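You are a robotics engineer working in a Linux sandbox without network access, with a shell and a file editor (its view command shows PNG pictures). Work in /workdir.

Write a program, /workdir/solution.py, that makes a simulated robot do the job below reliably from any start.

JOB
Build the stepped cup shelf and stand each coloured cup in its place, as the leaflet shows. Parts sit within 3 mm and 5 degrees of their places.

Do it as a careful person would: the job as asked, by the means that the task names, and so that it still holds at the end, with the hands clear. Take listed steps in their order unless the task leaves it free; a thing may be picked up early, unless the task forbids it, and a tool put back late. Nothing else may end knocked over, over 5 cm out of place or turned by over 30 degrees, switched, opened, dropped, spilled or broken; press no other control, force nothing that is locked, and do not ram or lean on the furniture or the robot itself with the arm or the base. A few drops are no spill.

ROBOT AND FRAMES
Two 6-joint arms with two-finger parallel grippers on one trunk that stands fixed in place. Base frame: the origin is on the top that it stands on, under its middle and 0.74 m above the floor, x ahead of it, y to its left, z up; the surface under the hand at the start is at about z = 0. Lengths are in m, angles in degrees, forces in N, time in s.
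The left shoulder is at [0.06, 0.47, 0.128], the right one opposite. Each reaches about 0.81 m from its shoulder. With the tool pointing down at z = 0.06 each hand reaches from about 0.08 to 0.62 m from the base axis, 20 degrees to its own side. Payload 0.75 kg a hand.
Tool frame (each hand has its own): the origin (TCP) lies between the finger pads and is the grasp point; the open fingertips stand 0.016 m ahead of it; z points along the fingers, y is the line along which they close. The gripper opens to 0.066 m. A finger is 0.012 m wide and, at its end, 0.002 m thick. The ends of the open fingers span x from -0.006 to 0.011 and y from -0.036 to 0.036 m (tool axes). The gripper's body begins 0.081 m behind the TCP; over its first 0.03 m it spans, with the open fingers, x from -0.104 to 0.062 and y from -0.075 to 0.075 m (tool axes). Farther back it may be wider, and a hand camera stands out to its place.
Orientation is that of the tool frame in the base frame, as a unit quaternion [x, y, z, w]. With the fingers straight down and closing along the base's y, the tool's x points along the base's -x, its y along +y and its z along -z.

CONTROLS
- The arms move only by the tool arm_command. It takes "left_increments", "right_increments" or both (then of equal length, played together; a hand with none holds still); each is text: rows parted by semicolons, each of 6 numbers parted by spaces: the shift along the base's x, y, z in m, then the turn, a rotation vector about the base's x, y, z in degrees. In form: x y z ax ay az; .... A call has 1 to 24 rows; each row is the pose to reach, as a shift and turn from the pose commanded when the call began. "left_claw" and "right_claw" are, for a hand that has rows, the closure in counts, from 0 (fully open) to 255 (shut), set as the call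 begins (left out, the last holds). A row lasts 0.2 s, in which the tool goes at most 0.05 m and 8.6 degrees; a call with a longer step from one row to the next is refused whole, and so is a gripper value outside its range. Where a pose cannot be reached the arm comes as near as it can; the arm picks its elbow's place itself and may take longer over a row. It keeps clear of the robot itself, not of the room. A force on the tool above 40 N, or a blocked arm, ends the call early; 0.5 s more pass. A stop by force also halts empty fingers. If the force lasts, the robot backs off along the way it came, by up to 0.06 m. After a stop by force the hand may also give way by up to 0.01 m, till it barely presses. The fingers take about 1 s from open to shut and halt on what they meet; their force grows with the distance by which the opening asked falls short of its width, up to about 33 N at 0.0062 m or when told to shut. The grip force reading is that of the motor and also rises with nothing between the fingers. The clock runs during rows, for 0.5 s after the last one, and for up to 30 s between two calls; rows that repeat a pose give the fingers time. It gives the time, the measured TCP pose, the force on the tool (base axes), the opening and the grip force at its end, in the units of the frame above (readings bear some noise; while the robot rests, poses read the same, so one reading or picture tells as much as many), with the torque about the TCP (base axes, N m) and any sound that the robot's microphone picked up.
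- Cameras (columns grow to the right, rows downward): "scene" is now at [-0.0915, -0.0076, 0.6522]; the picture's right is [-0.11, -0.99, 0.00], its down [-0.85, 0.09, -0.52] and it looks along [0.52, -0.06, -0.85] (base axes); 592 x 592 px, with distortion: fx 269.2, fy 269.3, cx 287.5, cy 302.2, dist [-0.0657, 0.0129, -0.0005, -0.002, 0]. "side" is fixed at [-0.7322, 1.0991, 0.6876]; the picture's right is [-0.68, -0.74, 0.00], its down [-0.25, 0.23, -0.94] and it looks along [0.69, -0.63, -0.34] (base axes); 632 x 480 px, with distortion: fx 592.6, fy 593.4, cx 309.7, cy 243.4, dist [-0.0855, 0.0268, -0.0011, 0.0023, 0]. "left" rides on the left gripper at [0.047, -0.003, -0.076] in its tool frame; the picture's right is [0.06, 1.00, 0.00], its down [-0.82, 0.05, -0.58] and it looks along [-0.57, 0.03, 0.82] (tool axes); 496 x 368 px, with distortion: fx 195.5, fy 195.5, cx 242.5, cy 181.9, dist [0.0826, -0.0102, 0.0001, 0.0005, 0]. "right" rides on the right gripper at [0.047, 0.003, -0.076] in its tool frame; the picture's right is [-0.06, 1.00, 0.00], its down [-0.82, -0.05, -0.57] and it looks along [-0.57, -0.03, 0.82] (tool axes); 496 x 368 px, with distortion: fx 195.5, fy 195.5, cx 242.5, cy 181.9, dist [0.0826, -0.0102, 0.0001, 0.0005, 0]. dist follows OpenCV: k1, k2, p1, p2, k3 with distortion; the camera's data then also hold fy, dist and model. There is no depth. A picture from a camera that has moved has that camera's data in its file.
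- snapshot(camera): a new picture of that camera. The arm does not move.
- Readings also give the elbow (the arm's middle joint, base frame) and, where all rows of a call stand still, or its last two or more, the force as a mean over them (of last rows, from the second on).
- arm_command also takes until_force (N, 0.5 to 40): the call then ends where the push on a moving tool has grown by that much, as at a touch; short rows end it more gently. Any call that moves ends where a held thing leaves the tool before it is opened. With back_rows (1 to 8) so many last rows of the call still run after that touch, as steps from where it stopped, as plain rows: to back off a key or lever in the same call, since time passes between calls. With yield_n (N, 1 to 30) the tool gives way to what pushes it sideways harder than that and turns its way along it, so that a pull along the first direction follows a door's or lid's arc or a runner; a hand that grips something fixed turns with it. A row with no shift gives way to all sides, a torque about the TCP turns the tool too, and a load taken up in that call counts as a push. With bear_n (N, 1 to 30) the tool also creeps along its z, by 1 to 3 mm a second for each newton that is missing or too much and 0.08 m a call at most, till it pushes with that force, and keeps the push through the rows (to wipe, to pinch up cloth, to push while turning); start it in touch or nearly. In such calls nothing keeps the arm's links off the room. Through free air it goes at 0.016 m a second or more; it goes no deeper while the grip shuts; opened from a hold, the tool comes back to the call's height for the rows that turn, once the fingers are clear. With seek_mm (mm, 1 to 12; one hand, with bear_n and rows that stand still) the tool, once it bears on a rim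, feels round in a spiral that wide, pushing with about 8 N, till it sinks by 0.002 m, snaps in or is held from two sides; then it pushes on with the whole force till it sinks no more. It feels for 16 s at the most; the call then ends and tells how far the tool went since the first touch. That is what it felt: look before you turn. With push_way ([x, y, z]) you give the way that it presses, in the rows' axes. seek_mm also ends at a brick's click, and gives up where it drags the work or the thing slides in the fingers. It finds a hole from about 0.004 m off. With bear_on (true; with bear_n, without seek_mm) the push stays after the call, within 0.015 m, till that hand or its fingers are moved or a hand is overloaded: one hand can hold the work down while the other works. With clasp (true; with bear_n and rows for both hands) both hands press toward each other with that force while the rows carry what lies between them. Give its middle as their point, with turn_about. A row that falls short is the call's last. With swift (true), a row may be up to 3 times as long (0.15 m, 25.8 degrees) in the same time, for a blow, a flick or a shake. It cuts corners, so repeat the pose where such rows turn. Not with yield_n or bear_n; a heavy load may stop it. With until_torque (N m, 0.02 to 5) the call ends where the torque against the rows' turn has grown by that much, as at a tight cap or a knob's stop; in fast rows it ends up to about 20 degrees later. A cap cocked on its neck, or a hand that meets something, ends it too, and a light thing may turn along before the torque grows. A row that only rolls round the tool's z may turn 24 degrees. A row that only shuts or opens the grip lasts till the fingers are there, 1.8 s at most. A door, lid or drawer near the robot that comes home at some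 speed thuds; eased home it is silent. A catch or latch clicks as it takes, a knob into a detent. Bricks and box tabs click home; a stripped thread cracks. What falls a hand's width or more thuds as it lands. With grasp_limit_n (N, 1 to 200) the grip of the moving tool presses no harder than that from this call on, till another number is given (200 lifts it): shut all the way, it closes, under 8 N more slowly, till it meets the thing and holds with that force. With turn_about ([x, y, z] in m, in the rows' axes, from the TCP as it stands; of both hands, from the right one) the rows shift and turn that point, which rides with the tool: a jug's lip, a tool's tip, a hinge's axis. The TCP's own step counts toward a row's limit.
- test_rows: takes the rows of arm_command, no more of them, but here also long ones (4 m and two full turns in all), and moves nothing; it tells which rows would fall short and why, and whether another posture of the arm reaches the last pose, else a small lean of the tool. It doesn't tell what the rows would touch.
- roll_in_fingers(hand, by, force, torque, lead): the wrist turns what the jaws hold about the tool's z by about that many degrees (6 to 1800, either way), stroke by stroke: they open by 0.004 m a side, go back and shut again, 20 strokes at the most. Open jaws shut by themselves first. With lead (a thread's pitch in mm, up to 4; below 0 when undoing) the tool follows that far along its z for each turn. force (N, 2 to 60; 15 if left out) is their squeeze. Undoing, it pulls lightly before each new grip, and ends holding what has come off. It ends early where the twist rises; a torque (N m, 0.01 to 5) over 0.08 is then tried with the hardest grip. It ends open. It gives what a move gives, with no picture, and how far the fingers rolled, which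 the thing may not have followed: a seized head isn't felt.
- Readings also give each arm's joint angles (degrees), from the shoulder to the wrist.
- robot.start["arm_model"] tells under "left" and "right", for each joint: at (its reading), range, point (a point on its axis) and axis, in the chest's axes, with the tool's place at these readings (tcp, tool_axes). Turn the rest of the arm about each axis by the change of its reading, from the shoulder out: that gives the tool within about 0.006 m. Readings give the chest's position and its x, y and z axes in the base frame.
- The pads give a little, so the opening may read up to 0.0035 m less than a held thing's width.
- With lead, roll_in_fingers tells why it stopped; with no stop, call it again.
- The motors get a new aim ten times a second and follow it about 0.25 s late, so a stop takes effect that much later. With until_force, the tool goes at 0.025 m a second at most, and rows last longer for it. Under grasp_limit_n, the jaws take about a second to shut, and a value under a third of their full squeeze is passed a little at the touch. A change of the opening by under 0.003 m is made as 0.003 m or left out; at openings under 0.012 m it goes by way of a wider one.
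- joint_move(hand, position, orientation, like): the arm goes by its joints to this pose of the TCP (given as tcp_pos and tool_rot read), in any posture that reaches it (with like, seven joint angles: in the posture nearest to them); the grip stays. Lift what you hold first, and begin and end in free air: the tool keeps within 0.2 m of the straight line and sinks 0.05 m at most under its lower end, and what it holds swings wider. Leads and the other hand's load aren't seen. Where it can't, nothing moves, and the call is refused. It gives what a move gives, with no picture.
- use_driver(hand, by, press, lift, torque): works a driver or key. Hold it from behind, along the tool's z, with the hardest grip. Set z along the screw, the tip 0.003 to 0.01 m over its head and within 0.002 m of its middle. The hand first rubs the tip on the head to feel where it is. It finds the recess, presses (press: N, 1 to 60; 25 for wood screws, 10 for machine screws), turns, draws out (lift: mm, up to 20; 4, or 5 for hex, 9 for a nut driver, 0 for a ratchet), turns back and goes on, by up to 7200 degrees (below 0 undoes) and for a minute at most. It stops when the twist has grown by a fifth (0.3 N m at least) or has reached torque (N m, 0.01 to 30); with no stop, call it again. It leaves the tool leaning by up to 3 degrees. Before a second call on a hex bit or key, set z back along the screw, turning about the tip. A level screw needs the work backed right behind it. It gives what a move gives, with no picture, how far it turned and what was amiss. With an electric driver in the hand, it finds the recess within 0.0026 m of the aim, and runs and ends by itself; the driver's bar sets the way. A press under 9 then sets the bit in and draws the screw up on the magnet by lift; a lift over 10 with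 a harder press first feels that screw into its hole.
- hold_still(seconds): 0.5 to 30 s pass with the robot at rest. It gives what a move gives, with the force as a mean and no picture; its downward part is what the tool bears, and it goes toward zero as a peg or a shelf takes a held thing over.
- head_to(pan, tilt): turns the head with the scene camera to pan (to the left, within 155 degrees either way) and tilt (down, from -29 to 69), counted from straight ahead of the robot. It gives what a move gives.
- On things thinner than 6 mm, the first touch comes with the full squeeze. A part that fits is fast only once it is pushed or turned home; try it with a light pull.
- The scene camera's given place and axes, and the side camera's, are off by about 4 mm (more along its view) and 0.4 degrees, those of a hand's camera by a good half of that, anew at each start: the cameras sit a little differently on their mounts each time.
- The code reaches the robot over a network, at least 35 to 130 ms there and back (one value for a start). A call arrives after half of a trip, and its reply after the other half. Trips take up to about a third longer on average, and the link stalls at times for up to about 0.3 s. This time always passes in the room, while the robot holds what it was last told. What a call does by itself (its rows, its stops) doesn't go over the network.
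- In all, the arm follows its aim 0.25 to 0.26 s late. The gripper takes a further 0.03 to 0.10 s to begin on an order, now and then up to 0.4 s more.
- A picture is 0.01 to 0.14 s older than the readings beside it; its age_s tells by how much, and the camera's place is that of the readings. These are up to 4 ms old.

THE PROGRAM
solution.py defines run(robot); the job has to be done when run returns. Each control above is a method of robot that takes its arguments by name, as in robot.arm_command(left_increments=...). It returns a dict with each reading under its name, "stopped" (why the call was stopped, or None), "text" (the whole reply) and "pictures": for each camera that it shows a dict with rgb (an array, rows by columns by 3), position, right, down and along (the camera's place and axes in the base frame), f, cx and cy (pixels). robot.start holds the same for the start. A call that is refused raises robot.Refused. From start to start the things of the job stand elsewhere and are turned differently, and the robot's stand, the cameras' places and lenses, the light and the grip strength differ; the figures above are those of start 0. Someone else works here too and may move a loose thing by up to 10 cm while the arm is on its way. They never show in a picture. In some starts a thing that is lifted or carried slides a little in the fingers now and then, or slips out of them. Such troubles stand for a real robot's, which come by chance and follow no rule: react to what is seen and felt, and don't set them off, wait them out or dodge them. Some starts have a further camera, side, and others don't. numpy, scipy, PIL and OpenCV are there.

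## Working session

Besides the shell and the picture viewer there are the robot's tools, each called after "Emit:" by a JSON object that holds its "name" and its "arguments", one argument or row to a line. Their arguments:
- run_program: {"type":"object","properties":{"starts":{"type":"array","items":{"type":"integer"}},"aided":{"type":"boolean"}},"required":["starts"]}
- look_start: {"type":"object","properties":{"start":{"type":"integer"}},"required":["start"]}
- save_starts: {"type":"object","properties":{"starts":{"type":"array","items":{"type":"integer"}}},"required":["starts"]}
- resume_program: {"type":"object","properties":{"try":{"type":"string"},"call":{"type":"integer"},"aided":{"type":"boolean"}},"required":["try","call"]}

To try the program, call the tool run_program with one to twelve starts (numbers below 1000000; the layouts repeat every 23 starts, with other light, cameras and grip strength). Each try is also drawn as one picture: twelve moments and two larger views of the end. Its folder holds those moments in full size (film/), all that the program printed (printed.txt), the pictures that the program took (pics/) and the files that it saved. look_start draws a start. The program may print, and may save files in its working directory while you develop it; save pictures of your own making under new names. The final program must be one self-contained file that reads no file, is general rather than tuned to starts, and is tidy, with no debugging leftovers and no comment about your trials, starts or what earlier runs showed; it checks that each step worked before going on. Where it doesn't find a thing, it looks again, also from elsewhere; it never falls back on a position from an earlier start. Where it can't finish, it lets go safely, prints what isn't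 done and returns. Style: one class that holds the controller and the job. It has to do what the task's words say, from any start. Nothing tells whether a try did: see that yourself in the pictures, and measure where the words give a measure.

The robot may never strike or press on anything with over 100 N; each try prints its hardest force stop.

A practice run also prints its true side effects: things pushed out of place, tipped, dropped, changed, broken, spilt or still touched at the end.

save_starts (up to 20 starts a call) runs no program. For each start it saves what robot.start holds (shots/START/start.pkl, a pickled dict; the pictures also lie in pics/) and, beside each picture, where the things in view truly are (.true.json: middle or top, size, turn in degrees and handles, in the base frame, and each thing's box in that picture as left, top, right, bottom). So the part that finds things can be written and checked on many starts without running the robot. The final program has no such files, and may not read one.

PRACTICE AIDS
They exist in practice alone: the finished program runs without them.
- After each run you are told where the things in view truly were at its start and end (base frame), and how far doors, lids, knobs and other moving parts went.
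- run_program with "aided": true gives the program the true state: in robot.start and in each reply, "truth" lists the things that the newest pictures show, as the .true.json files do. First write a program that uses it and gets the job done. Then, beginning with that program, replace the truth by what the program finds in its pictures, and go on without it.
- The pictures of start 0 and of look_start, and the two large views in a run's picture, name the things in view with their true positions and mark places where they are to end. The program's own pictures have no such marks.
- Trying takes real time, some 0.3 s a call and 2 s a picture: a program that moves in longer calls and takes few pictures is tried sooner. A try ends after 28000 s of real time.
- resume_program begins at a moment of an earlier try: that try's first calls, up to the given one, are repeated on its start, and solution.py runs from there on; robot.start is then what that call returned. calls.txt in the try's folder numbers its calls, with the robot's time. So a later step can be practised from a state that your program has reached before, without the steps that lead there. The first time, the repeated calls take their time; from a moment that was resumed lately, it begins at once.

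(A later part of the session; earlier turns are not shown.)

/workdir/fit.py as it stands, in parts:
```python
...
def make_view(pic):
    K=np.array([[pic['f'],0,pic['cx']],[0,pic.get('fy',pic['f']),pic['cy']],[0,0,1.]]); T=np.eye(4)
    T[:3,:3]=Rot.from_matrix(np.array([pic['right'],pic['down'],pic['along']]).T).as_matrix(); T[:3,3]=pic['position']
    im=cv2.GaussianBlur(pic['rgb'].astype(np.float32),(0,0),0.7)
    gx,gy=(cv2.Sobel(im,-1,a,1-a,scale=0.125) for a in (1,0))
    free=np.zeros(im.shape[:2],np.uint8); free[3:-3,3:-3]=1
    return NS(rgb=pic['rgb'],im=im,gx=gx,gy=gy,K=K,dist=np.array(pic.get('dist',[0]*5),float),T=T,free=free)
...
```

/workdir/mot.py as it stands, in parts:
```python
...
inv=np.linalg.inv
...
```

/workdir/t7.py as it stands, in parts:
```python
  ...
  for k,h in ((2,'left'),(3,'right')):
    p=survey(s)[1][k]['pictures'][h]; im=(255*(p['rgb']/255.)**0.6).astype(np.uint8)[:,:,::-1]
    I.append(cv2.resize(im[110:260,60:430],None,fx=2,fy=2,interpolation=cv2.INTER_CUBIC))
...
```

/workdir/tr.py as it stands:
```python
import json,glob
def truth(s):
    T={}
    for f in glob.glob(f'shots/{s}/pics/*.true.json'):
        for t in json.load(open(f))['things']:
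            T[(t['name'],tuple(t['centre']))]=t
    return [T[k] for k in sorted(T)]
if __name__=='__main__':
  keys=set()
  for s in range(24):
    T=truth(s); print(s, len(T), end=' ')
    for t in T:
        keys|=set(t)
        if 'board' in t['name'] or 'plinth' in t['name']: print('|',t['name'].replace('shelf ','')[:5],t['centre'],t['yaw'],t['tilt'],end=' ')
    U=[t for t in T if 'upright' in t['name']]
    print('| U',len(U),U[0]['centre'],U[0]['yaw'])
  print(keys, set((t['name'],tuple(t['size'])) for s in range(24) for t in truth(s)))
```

View /workdir/v/a.png

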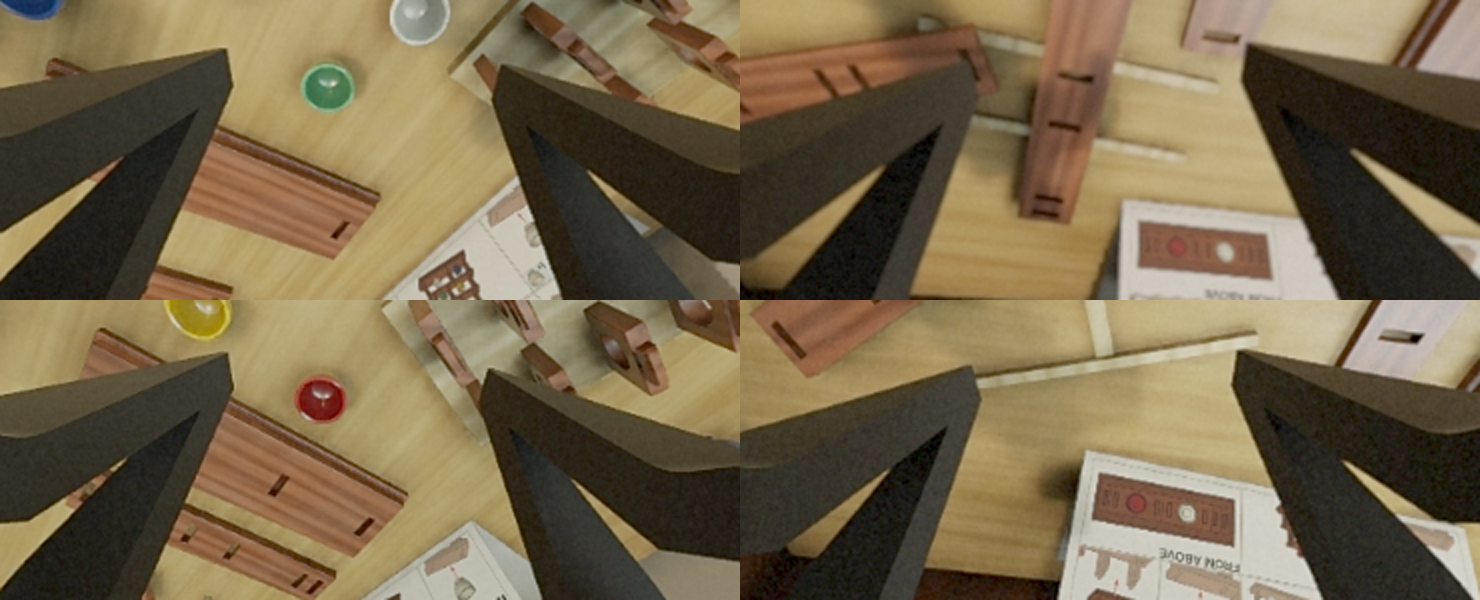

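```bash
cd /workdir; mkdir -p src; cat > src/a_head.py <<'EOF'
"""Builds the stepped cup shelf and stands the cups in their places.

Lengths are in mm and angles in degrees; a pose is a 4 x 4 matrix in the base frame.
"""
from itertools import product
from types import SimpleNamespace as Record

import cv2
import numpy as np
from numpy.linalg import inv, norm
from scipy.spatial import ConvexHull, cKDTree
from scipy.spatial.transform import Rotation

# The leaflet: what goes where along the plinth, and on which tier, in order.
STEPS = (("upright", -132, 0), ("upright", -30, 0), ("upright", 132, 0), ("white", 51, 0), ("blue", -81, 0),
         ("long", 0, 1), ("upright", -110, 1), ("upright", 20, 1), ("upright", 110, 1),
         ("green", 65, 1), ("yellow", -45, 1),
         ("medium", 0, 2), ("upright", -88, 2), ("upright", -8, 2), ("red", 65, 2),
         ("short", -48, 3), ("white", -48, 3))
TIER = 68
PLINTH_SLOTS = (-132, -30, 132)
BOARDS = {"long": (290, (-132, -110, -30, 20, 110, 132)), "medium": (246, (-110, -88, -8, 20, 110)),
          "short": (110, (-40, 40))}
CUP_PROFILE = ((10.5, -15.5), (13.0, -9.5), (17.5, -1.5), (20.3, 8.5), (21.5, 15.5))

# The mix of the red, green and blue shares that tells a material from its surroundings,
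# and by how much it exceeds the table's.
TINTS = {"wood": ((1, -2, 1), 0.13), "white": ((-1, -1, 2), 0.3), "blue": ((-1, -1, 2), 0.9),
         "green": ((-2, 2, 0), 0.55), "yellow": ((1, 1, -2), 0.35), "red": ((2, -2, 0), 0.9)}

# The arm: each joint's link and axis, its range with a margin, and the lag that friction causes.
LINKS = (((0, 0, 0), 2), ((0, 0, 0), 1), ((59.55, 0, 300), 1), ((0, 0, 200), 2), ((0, 0, 100), 1), ((0, 0, 199.8), 2))
JOINT_RANGE = np.array([(-150, 150), (-90, 66), (10, 168), (-110, 110), (15, 120), (-168, 168)]).T
FRICTION = np.array([0.22, 0.65, 0.5, 0.2, 0.18, 0.3])
OPENING = 66

# One finger, from the plane of its pad outward: what it may hide, and the outline of its tip.
FINGER_SHADE = (((-8, -1, 19), (8, -1, 19), (8, 4, 19), (-8, 4, 19), (22, -1, -45), (22, 42, -45),
                 (-20, -1, -45), (-20, 42, -45), (-20, 2, -75), (-20, 40, -75)),
                ((30, 3, -52), (30, 30, -52), (26, 3, -43), (26, 30, -43), (30, 3, -62), (30, 30, -62),
                 (0, 3, -78), (0, 32, -78), (0, 3, -43), (0, 30, -43)))
FINGER_TIP = ((9, 14, -5), (5, 1.5, 16), (-5, 0, 16), (-9, 1, -5))

# The map of the table.
CELL = 3
MAP_X, MAP_Y = np.meshgrid(np.arange(-90, 750, CELL), np.arange(-840, 660, CELL), indexing="ij")


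def pose(x=0, y=0, z=0, rx=0, ry=0, rz=0):
    """The pose with this shift and this rotation vector."""
    matrix = np.eye(4)
    matrix[:3, :3] = cv2.Rodrigues(np.radians([rx, ry, rz]))[0]
    matrix[:3, 3] = x, y, z
    return matrix


def numbers(matrix):
    """The shift and the rotation vector of a pose."""
    return np.r_[matrix[:3, 3], Rotation.from_matrix(matrix[:3, :3]).as_rotvec(degrees=True)]


def moved(matrix, points):
    return np.asarray(points) @ matrix[:3, :3].T + matrix[:3, 3]


def heading(matrix):
    return np.degrees(np.arctan2(matrix[1, 0], matrix[0, 0]))


def grid(*ranges):
    return np.array(list(product(*ranges)), float)


def ring(radius, z, count=12):
    angle = np.linspace(0, 2 * np.pi, count, endpoint=False)
    return np.c_[radius * np.cos(angle), radius * np.sin(angle), np.full(count, z)]


def solid(points):
    """The planes that bound the convex hull of the points."""
    return np.unique(ConvexHull(points).equations.round(5), axis=0)


class ShelfBuilder:
EOF
cat > src/c_vision.py <<'EOF'
    # ------------------------------------------------------------------ shapes

    @staticmethod
    def shape(material, solids, lines=(), rings=()):
        """A model: convex solids, and points on its edges.

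        A line is (start, end, whether it is dark on one side); a ring is (pose, radius, slope of
        the wall), where a ring with a slope counts only where the wall turns out of sight.
        """
        rows = []
        for start, end, dark in lines:
            span = np.subtract(end, start)
            for share in np.linspace(1.5 / norm(span), 1 - 1.5 / norm(span), int(norm(span)) - 2):
                rows.append([*(start + share * span), *(span / norm(span)), 0, 0, 0, dark])
        for frame, radius, slope in rings:
            for out in ring(1, 0, 96):
                wall = np.zeros(3) if slope is None else (out - [0, 0, slope]) / np.hypot(1, slope)
                rows.append([*moved(frame, radius * out), *frame[:3, :3] @ [-out[1], out[0], 0], *wall, 0])
        rows = np.array(rows)
        return Record(material=material, solids=[solid(corners) for corners in solids], points=rows[:, :3],
                      tangents=rows[:, 3:6], walls=rows[:, 6:9], dark=rows[:, 9],
                      radius=norm(rows[:, :3], axis=1).max(), height=np.ptp(rows[:, 2]))

    def wooden(self, boxes, slots=(), rings=()):
        """A model of boxes (length, width, bottom, top) with slots (x, z of the face)."""
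        solids = [grid((-a / 2, a / 2), (-b / 2, b / 2), (low, high)) for a, b, low, high in boxes]
        lines = [(c[i], c[i | bit], 0) for c in solids for i in range(8) for bit in (1, 2, 4) if not i & bit]
        for x, z in slots:
            mouth = grid((x - 4.5, x + 4.5), (-15.5, 15.5), (z,))[[0, 2, 3, 1]][::np.sign(z)]
            lines += [(mouth[i - 1], mouth[i], 1) for i in range(4)]
        return self.shape("wood", solids, lines, rings)

    def make_shapes(self):
        shapes = {kind: self.wooden([(length, 58, -6, 6)], list(product(slots, (-6, 6))))
                  for kind, (length, slots) in BOARDS.items()}
        shapes["plinth"] = self.wooden([(310, 104, -12, -2), (300, 94, -2, 12)], [(x, 12) for x in PLINTH_SLOTS])
        shapes["upright"] = self.wooden([(12, 58, -28, 28), (8, 30, 28, 38), (8, 30, -38, -28)],
                                        rings=[(pose(x, ry=90), 16.5, None) for x in (-6, 6)])
        radii, heights = np.array(CUP_PROFILE).T
        levels = np.linspace(heights[0], heights[-1], 17)
        wall = np.interp(levels, heights, radii)
        rings = [(pose(z=z), radius, slope) for z, radius, slope in zip(levels, wall, np.gradient(wall, levels))]
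        rings += [(pose(z=heights[-1]), radius, None) for radius in (radii[-1], radii[-1] - 3)]
        bowl = np.vstack([ring(radius, z, 24) for radius, z in CUP_PROFILE])
        shapes.update({colour: self.shape(colour, [bowl], rings=rings) for colour in TINTS if colour != "wood"})
        tips = [(np.add(FINGER_TIP, (0, OPENING / 2, 0)) * (1, side, 1))[::side] for side in (1, -1)]
        shapes["fingers"] = self.shape(None, [], [(tip[i + 1], tip[i], 1) for tip in tips for i in range(3)])
        return shapes

    # ------------------------------------------------------------------ pictures

    @staticmethod
    def make_view(picture):
        image = cv2.GaussianBlur(picture["rgb"].astype(np.float32), (0, 0), 0.7)
        eye = pose(*np.multiply(picture["position"], 1000))
        eye[:3, :3] = Rotation.from_matrix(np.c_[picture["right"], picture["down"], picture["along"]]).as_matrix()
        lens = [[picture["f"], 0, picture["cx"]], [0, picture.get("fy", picture["f"]), picture["cy"]], [0, 0, 1]]
        return Record(image=image, eye=eye, lens=np.array(lens), dist=np.array(picture.get("dist", [0] * 5), float),
                      slopes=[cv2.Sobel(image, -1, dx, 1 - dx, scale=0.125) for dx in (1, 0)],
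                      free=np.pad(np.ones(np.subtract(image.shape[:2], 6), np.uint8), 3))

    @staticmethod
    def project(view, points):
        seen = moved(inv(view.eye), points)
        x, y = (seen[:, :2] / np.maximum(seen[:, 2:], 1e-3)).T
        r2 = np.minimum(x * x + y * y, 3)
        k1, k2, p1, p2, k3 = view.dist
        gain = 1 + r2 * (k1 + r2 * (k2 + r2 * k3))
        bent = np.c_[x * gain + 2 * p1 * x * y + p2 * (r2 + 2 * x * x), y * gain + 2 * p2 * x * y + p1 * (r2 + 2 * y * y)]
        return np.clip(bent @ view.lens[:2, :2] + view.lens[:2, 2], -1e4, 1e4)

    @staticmethod
    def rays(view, pixels):
        flat = cv2.undistortPoints(pixels.reshape(-1, 1, 2), view.lens, view.dist)[:, 0]
        return np.c_[flat, np.ones(len(flat))] @ view.eye[:3, :3].T

    @staticmethod
    def sample(image, pixels):
        return cv2.remap(image, pixels.astype(np.float32), None, cv2.INTER_LINEAR)

    def cover(self, view, mask, points):
        """Clears the mask where the convex hull of the points shows."""
        seen = moved(inv(view.eye), points)
        corners = np.asarray(points)[ConvexHull(seen[:, :2] / np.maximum(seen[:, 2:], 1)).vertices]
        border = np.vstack(np.linspace(corners, np.roll(corners, -1, 0), 10, axis=1))
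        cv2.fillPoly(mask, [self.project(view, border).round().astype(np.int32)], 0)

    def first_hit(self, origin, rays, parts, places, shrink=0.0):
        """How far each ray goes till it meets a part, and that part's index (-1 for none)."""
        reach, index = np.full(len(rays), np.inf), np.full(len(rays), -1)
        units = rays / norm(rays, axis=1)[:, None]
        for i, (part, place) in enumerate(zip(parts, places)):
            shape, offset = self.shapes[part.kind], place[:3, 3] - origin
            near = np.flatnonzero(offset @ offset - (units @ offset) ** 2 < (shape.radius + 2) ** 2)
            for planes in shape.solids:
                normals = planes[:, :3] @ place[:3, :3].T
                rate = rays[near] @ normals.T + 1e-12
                cross = (normals @ offset - planes[:, 3] - shrink) / rate
                enter = np.where(rate < 0, cross, 0).max(1)
                hit = (enter < np.where(rate > 0, cross, np.inf).min(1)) & (enter < reach[near])
                reach[near[hit]], index[near[hit]] = enter[hit], i
        return reach, index

    def outline(self, view, parts, places, gap):
        """The points of the parts' edges that ought to show, about `gap` pixels apart."""
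        origin, rows = view.eye[:3, 3], []
        for i, (part, place) in enumerate(zip(parts, places)):
            shape = self.shapes[part.kind]
            points = moved(place, shape.points)
            pixels, sight = self.project(view, points), points - origin
            facing = np.abs((shape.walls @ place[:3, :3].T * sight).sum(1)) / norm(sight, axis=1)
            k = np.flatnonzero((self.sample(view.free, pixels[None])[0] > 0) & (facing < 0.07)
                               & (sight @ view.eye[:3, 2] > 20))
            along = self.project(view, points[k] + shape.tangents[k] @ place[:3, :3].T) - pixels[k]
            step = norm(along, axis=1) + 1e-9
            keep = np.diff(np.r_[0, np.cumsum(step)] // gap) > 0
            rows.append(np.c_[points[k], pixels[k], along[:, ::-1] * (1, -1) / step[:, None],
                              np.full(len(k), i), shape.dark[k]][keep])
        rows = np.vstack(rows)
        rows = rows[self.first_hit(origin, rows[:, :3] - origin, parts, places, 0.3)[0] > 1]
        if len(rows) < 8:
            return None
        edge = Record(points=rows[:, :3], pixels=rows[:, 3:5], normals=rows[:, 5:7], part=rows[:, 7].astype(int),
                      dark=rows[:, 8] > 0, weight=np.ones(len(rows)))
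        materials = np.array([str(self.shapes[part.kind].material) for part in parts] + [""])
        sides = [materials[self.first_hit(origin, self.rays(view, edge.pixels + side * edge.normals), parts, places)[1]]
                 == materials[edge.part] for side in (0.7, -0.7)]
        tints = np.array([TINTS[name][0] if name in TINTS else (0, 0, 0) for name in materials])
        edge.tint = tints[edge.part] * (sides[0].astype(int) - sides[1])[:, None]
        # Edges that lie side by side blur into one and count for less.
        i, j = cKDTree(edge.pixels).query_pairs(3.6, output_type="ndarray").T
        apart = np.abs(((edge.pixels[i] - edge.pixels[j]) * edge.normals[i]).sum(1))
        crowded = (np.abs((edge.normals[i] * edge.normals[j]).sum(1)) > 0.9) & (apart > 0.5) & (apart < 2.8)
        edge.weight[i[crowded]] = edge.weight[j[crowded]] = 0.3
        return edge

    def edge_candidates(self, view, edge, reach):
        """For each outline point the five likeliest edges along its normal: offsets and strengths."""
        offsets = np.arange(-reach - 2.0, reach + 3)
        normal = edge.normals[:, None]
        pixels = edge.pixels[:, None] + offsets[:, None] * normal
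        colour, dx, dy = (sum(self.sample(layer, pixels + k * normal[..., ::-1] * (1, -1)) for k in (-1.2, 0, 1.2)) / 3
                          for layer in (view.image, *view.slopes))
        across = norm(dx * normal[..., :1] + dy * normal[..., 1:], axis=2)
        along = norm(dx * normal[..., 1:] - dy * normal[..., :1], axis=2)[:, 2:-2]
        before, peak, after = across[:, 1:-3], across[:, 2:-2], across[:, 3:-1]
        strength = np.maximum(peak - along - 0.8, 0) / (colour[:, 2:-2].mean(2) + 25)
        strength /= strength + 0.05
        tint = (colour * edge.tint[:, None]).sum(2) / (colour.sum(2) + 30)
        light = np.log(colour[..., 0] + 10)
        by_tint = np.clip(0.3 + (tint[:, 4:] - tint[:, :-4]) / 0.08, 0.1, 1)
        by_shade = np.clip(0.4 - (light[:, 4:] - light[:, :-4]) / 0.2, 0.15, 1)
        strength *= np.where(edge.tint.any(1)[:, None], by_tint, np.where(edge.dark[:, None], by_shade, 0.8))
        strength *= (peak >= before) & (peak > after) & (self.sample(view.free, pixels[:, 2:-2]) > 0)
        found = offsets[2:-2] + 0.5 * (before - after) / np.minimum(before - 2 * peak + after, -1e-6)
        best = np.argsort(-strength, axis=1)[:, :5]
        return np.take_along_axis(found, best, 1), np.take_along_axis(strength, best, 1) * edge.weight[:, None]

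    def fit(self, view, parts, blocks, reaches=(12, 4, 3)):
        """Moves the parts' models onto the picture's edges.

        A block (parts, frame, spread) lets its parts move together about that frame; the spread is
        six standard deviations or a covariance. Inner blocks come first.
        """
        roots = [np.diag(s)[:, np.flatnonzero(s)] if np.ndim(s) == 1 else np.linalg.cholesky(s) for _, _, s in blocks]
        ends = np.cumsum([root.shape[1] for root in roots])
        member = np.array([[any(part is other for other in block[0]) for block in blocks] for part in parts])

        def arrange(state):
            shifts = [root @ share for root, share in zip(roots, np.split(state, ends[:-1]))]
            places = [part.pose for part in parts]
            for (_, frame, _), shift, inside in zip(blocks, shifts, member.T):
                motion = frame @ pose(*shift) @ inv(frame)
                places = [motion @ place if moves else place for place, moves in zip(places, inside)]
            return shifts, places

        state, random = np.zeros(ends[-1]), np.random.default_rng(0)
        for stage, reach in enumerate(reaches):
            edge = self.outline(view, parts, arrange(state)[1], 4 if reach < 8 else 6)
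            if edge is None:
                return None
            found, strength = self.edge_candidates(view, edge, reach)
            pull = np.stack([((self.project(view, edge.points + 0.1 * axis) - edge.pixels) * edge.normals).sum(1) * 10
                             for axis in np.eye(3)], 1)
            slope = np.hstack([np.c_[pull @ frame[:3, :3], np.radians(np.cross(edge.points - frame[:3, 3], pull))
                                     @ frame[:3, :3]] @ root * inside[edge.part, None]
                               for (_, frame, _), root, inside in zip(blocks, roots, member.T)])
            tries = np.tile(state, (1 if stage else 20 + 4 * reach, 1))
            tries[1:] += random.normal(size=tries[1:].shape) * random.uniform(0.3, 1.5, (len(tries) - 1, 1))
            for width in np.geomspace(max(reach / 3.5, 1), 0.7, 6 if stage else 10):
                votes = strength * np.exp(-0.5 * ((found - ((tries - state) @ slope.T)[..., None]) / width) ** 2)
                aim, weight = (votes * found).sum(2) / (votes.sum(2) + 1e-9), votes.max(2) / width ** 2
                certainty = slope.T * weight[:, None] @ slope + np.eye(len(state))
                tries = np.linalg.solve(certainty, ((weight * (aim + slope @ state)) @ slope)[..., None])[..., 0]
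            votes = (strength * np.exp(-0.5 * (found - ((tries - state) @ slope.T)[..., None]) ** 2)).max(2)
            best = (votes.sum(1) - 0.5 * (tries ** 2).sum(1)).argmax()
            state = tries[best]
        shifts, places = arrange(state)
        spread = inv(certainty[best])
        count = np.bincount(edge.part, edge.weight, len(parts))
        edge.votes = votes[best]
        return Record(edge=edge, shifts=shifts, places=places, count=count, score=votes[best].sum(),
                      match=np.bincount(edge.part, votes[best], len(parts)) / np.maximum(count, 8),
                      spreads=[root @ spread[end - root.shape[1]:end, end - root.shape[1]:end] @ root.T
                               for root, end in zip(roots, ends)])

EOF
cat > dev.py <<'EOF'
import glob,pickle,sys,time,os
src=''.join(open(f).read() for f in sorted(glob.glob('/workdir/src/[a-y]_*.py')))
open('/workdir/core.py','w').write(src)
from core import *
np.set_printoptions(precision=2,suppress=True,linewidth=200)
from tr import truth
def survey(s):
    run=glob.glob(f'runs/01[12]_start{s}')[0]; st,log=pickle.load(open(run+'/log.pkl','rb'))
    return st,[r for n,k,r,c in log if n=='snapshot']
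def read(r,h):
    T=pose(*np.array(r[h+'_tcp_pos'])*1000); T[:3,:3]=Rotation.from_quat(r[h+'_tool_rot']).as_matrix(); return T
def draw(v,f,s=2,gamma=0.7):
    im=cv2.resize((255*(v.image/255.)**gamma).astype(np.uint8),None,fx=s,fy=s,interpolation=cv2.INTER_CUBIC)
    for e in ([] if f is None else [x.edge for x in f] if isinstance(f,list) else [f.edge]):
      for p,g in zip(e.pixels,e.votes/e.weight):
        cv2.circle(im,tuple(((p+0.5)*s*4-2).round().astype(int)),4,(0,255,0) if g>0.25 else (0,120,255),-1,cv2.LINE_AA,2)
    return im[:,:,::-1].copy()
def sheet(I,cols,f):
    I=I+[0*I[0]]*(-len(I)%cols); cv2.imwrite(f,np.vstack([np.hstack(I[i:i+cols]) for i in range(0,len(I),cols)]))
EOF
cat > t8.py <<'EOF'
from dev import *
import core
B=ShelfBuilder.__new__(ShelfBuilder); B.shapes=B.make_shapes()
V=[]
for s in range(23):
    st,P=survey(s)
    for k,h in ((1,'left'),(2,'left'),(3,'right')):
        m=inv(read(st,h))@B.make_view(st['pictures'][h]).eye; v=B.make_view(P[k]['pictures'][h]); v.eye=m; V.append((s,h,v))
print(V[0][2].eye, V[2][2].eye,V[30][2].eye)
from scipy.optimize import least_squares
tip=np.array(core.FINGER_TIP,float)
for it in range(5):
    core.FINGER_TIP=tip; B.shapes=B.make_shapes(); obs=[]; I=[]; S=[]
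    for s,h,v in V:
        p=Record(kind='fingers',pose=np.eye(4)); f=B.fit(v,[p],[([p],np.eye(4),np.array([2.5,2.5,2.5,0,0,0]))],(12,4,3))
        e=f.edge; at,st=B.edge_candidates(v,e,4); k=st[:,0]>0.4; obs.append((v,(e.pixels+at[:,:1]*e.normals)[k],f.shifts[0][:3])); S.append(np.r_[f.shifts[0][:3],f.match])
        I.append(draw(v,f,3)[360:660,330:1140])
    S=np.array(S); mean=S[:,:3].mean(0); print(it,'mean',mean,'sd',S[:,:3].std(0),'match',S[:,3].mean(),S[:,3].min(),'repeat',(S[0::3]-S[1::3]).std(0))
    def mk(x): t=tip.copy(); t[0,1]+=x[0]; t[1,0]+=x[1]; t[1,1]+=x[2]; t[2,0]+=x[3]; t[2,1]+=x[4]; t[3,1]+=x[5]; return t
    def res(x):
        R=[]
        for v,uv,d in obs:
            D=[]
            for side in (1,-1):
                c=B.project(v,(mk(x)+[0,33,0])*[1,side,1]+d-mean)
                for a,b in zip(c,c[1:]):
                    t=np.clip((uv-a)@(b-a)/((b-a)@(b-a)),0,1); D.append(norm(uv-a-t[:,None]*(b-a),axis=1))
            R.append(np.min(D,0))
        return np.r_[np.concatenate(R),x*0.5]
    r=least_squares(res,np.zeros(6),loss='soft_l1',f_scale=0.3); tip=mk(r.x); print(tip.round(2).tolist(),np.median(r.fun))
print(S[:12]); sheet(I[:12:2],2,'v/a.png')
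EOF
python t8.py
```

```text
[[  0.06  -0.82  -0.57  47.44]
 [  1.     0.05   0.03  -2.78]
 [  0.    -0.58   0.82 -75.66]
 [  0.     0.     0.     1.  ]] [[ -0.06  -0.82  -0.57  47.36]
 [  1.    -0.05  -0.03   2.97]
 [  0.    -0.57   0.82 -76.28]
 [  0.     0.     0.     1.  ]] [[  0.06  -0.82  -0.57  46.6 ]
 [  1.     0.05   0.03  -2.03]
 [  0.    -0.58   0.82 -75.9 ]
 [  0.     0.     0.     1.  ]]
0 mean [1.19 0.03 0.67] sd [1.6  1.54 1.35] match 0.10374945059609215 0.01478702216946794 repeat [1.81 1.95 1.67 0.04]
[[9.0, 22.7, -5.0], [7.11, 0.08, 16.0], [-4.81, 0.06, 16.0], [-9.0, 1.72, -5.0]] 1.037166306660485
1 mean [ 0.65 -0.03  0.4 ] sd [1.57 1.48 1.28] match 0.10084167287398378 0.020834708092816193 repeat [1.35 1.41 1.33 0.02]
[[9.0, 30.01, -5.0], [8.52, -0.73, 16.0], [-4.36, -0.0, 16.0], [-9.0, 2.06, -5.0]] 1.3822154959972608
2 mean [0.3  0.22 0.13] sd [1.7  1.54 1.1 ] match 0.09055345201476812 0.05710229115376854 repeat [1.57 1.61 1.35 0.03]
[[9.0, 31.94, -5.0], [9.41, -1.4, 16.0], [-4.29, -0.26, 16.0], [-9.0, 2.1, -5.0]] 1.1997480669578686
3 mean [ 0.2  -0.12 -0.  ] sd [1.66 1.51 1.1 ] match 0.09118497749973188 0.046584219526718484 repeat [1.53 1.73 1.48 0.03]
[[9.0, 32.68, -5.0], [9.92, -1.69, 16.0], [-4.11, -0.74, 16.0], [-9.0, 2.47, -5.0]] 1.196241148344954
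4 mean [ 0.04  0.26 -0.01] sd [1.88 1.54 1.19] match 0.09237843357396089 0.05114230437269946 repeat [2.03 1.82 1.51 0.03]
[[9.0, 32.31, -5.0], [10.16, -1.52, 16.0], [-1.3, -2.67, 16.0], [-9.0, 2.26, -5.0]] 1.0830756543165445
[[-0.65  1.46  0.65  0.1 ]
 [ 0.47 -1.37 -1.63  0.08]
 [ 1.08  2.48 -0.74  0.08]
 [-2.6   0.55  0.07  0.08]
 [-0.52  1.34 -0.54  0.1 ]
 [-2.34 -1.81 -2.29  0.06]
 [-1.05  3.4   2.11  0.12]
 [ 0.44  0.48 -0.24  0.11]
 [-1.91 -0.13 -1.18  0.06]
 [ 2.52 -1.    0.18  0.07]
 [ 0.78 -1.4   0.85  0.12]
 [ 2.08  0.81 -0.28  0.07]]
```

View /workdir/v/a.png

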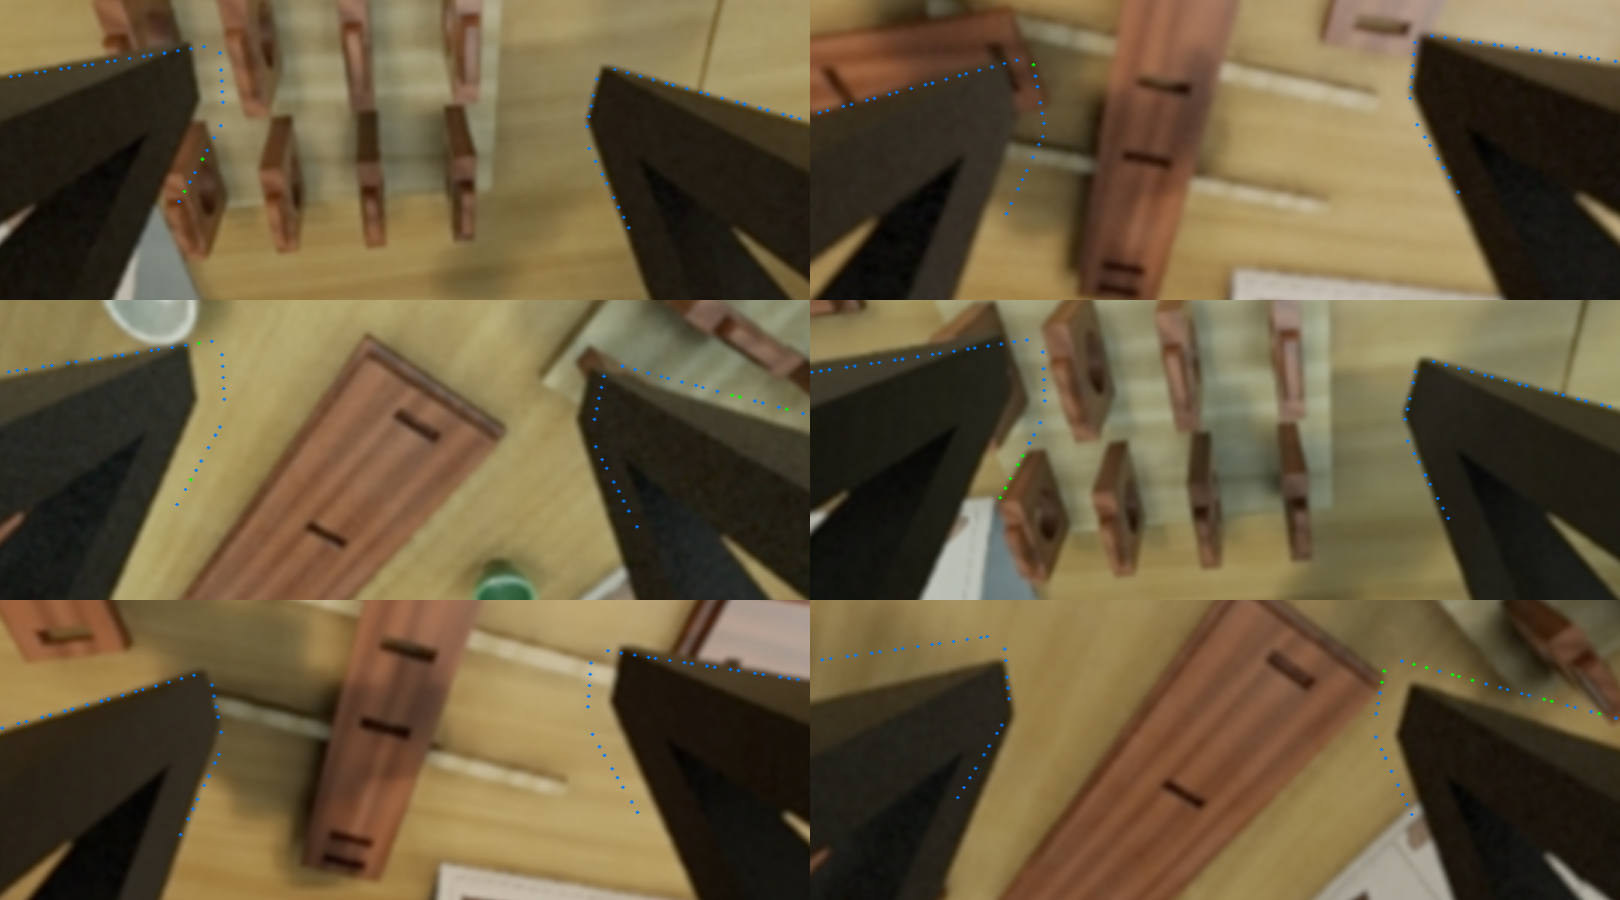

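```bash
cd /workdir && ls && ls src && cat src/a_head.py
```

```text
base.py
base2.py
cal7.pkl
core.py
crop.py
dev.py
fing.py
fit.py
geo.py
kin.py
leaf.py
leaf2.py
mm.py
mont.py
mot.py
pics
rect1.py
runs
shots
solution.py
src
start0
t1.py
t2.py
t3.py
t4.py
t5.py
t6.py
t7.py
t8.py
tr.py
v
a_head.py
c_vision.py
"""Builds the stepped cup shelf and stands the cups in their places.

Lengths are in mm and angles in degrees; a pose is a 4 x 4 matrix in the base frame.
"""
from itertools import product
from types import SimpleNamespace as Record

import cv2
import numpy as np
from numpy.linalg import inv, norm
from scipy.spatial import ConvexHull, cKDTree
from scipy.spatial.transform import Rotation

# The leaflet: what goes where along the plinth, and on which tier, in order.
STEPS = (("upright", -132, 0), ("upright", -30, 0), ("upright", 132, 0), ("white", 51, 0), ("blue", -81, 0),
         ("long", 0, 1), ("upright", -110, 1), ("upright", 20, 1), ("upright", 110, 1),
         ("green", 65, 1), ("yellow", -45, 1),
         ("medium", 0, 2), ("upright", -88, 2), ("upright", -8, 2), ("red", 65, 2),
         ("short", -48, 3), ("white", -48, 3))
TIER = 68
PLINTH_SLOTS = (-132, -30, 132)
BOARDS = {"long": (290, (-132, -110, -30, 20, 110, 132)), "medium": (246, (-110, -88, -8, 20, 110)),
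          "short": (110, (-40, 40))}
CUP_PROFILE = ((10.5, -15.5), (13.0, -9.5), (17.5, -1.5), (20.3, 8.5), (21.5, 15.5))

# The mix of the red, green and blue shares that tells a material from its surroundings,
# and by how much it exceeds the table's.
TINTS = {"wood": ((1, -2, 1), 0.13), "white": ((-1, -1, 2), 0.3), "blue": ((-1, -1, 2), 0.9),
         "green": ((-2, 2, 0), 0.55), "yellow": ((1, 1, -2), 0.35), "red": ((2, -2, 0), 0.9)}

# The arm: each joint's link and axis, its range with a margin, and the lag that friction causes.
LINKS = (((0, 0, 0), 2), ((0, 0, 0), 1), ((59.55, 0, 300), 1), ((0, 0, 200), 2), ((0, 0, 100), 1), ((0, 0, 199.8), 2))
JOINT_RANGE = np.array([(-150, 150), (-90, 66), (10, 168), (-110, 110), (15, 120), (-168, 168)]).T
FRICTION = np.array([0.22, 0.65, 0.5, 0.2, 0.18, 0.3])
OPENING = 66

# One finger, from the plane of its pad outward: what it may hide, and the outline of its tip.
FINGER_SHADE = (((-8, -1, 19), (8, -1, 19), (8, 4, 19), (-8, 4, 19), (22, -1, -45), (22, 42, -45),
                 (-20, -1, -45), (-20, 42, -45), (-20, 2, -75), (-20, 40, -75)),
                ((30, 3, -52), (30, 30, -52), (26, 3, -43), (26, 30, -43), (30, 3, -62), (30, 30, -62),
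                 (0, 3, -78), (0, 32, -78), (0, 3, -43), (0, 30, -43)))
FINGER_TIP = ((9, 14, -5), (5, 1.5, 16), (-5, 0, 16), (-9, 1, -5))

# The map of the table.
CELL = 3
MAP_X, MAP_Y = np.meshgrid(np.arange(-90, 750, CELL), np.arange(-840, 660, CELL), indexing="ij")


def pose(x=0, y=0, z=0, rx=0, ry=0, rz=0):
    """The pose with this shift and this rotation vector."""
    matrix = np.eye(4)
    matrix[:3, :3] = cv2.Rodrigues(np.radians([rx, ry, rz]))[0]
    matrix[:3, 3] = x, y, z
    return matrix


def numbers(matrix):
    """The shift and the rotation vector of a pose."""
    return np.r_[matrix[:3, 3], Rotation.from_matrix(matrix[:3, :3]).as_rotvec(degrees=True)]


def moved(matrix, points):
    return np.asarray(points) @ matrix[:3, :3].T + matrix[:3, 3]


def heading(matrix):
    return np.degrees(np.arctan2(matrix[1, 0], matrix[0, 0]))


def grid(*ranges):
    return np.array(list(product(*ranges)), float)


def ring(radius, z, count=12):
    angle = np.linspace(0, 2 * np.pi, count, endpoint=False)
    return np.c_[radius * np.cos(angle), radius * np.sin(angle), np.full(count, z)]


def solid(points):
    """The planes that bound the convex hull of the points."""
    return np.unique(ConvexHull(points).equations.round(5), axis=0)


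class ShelfBuilder:
```

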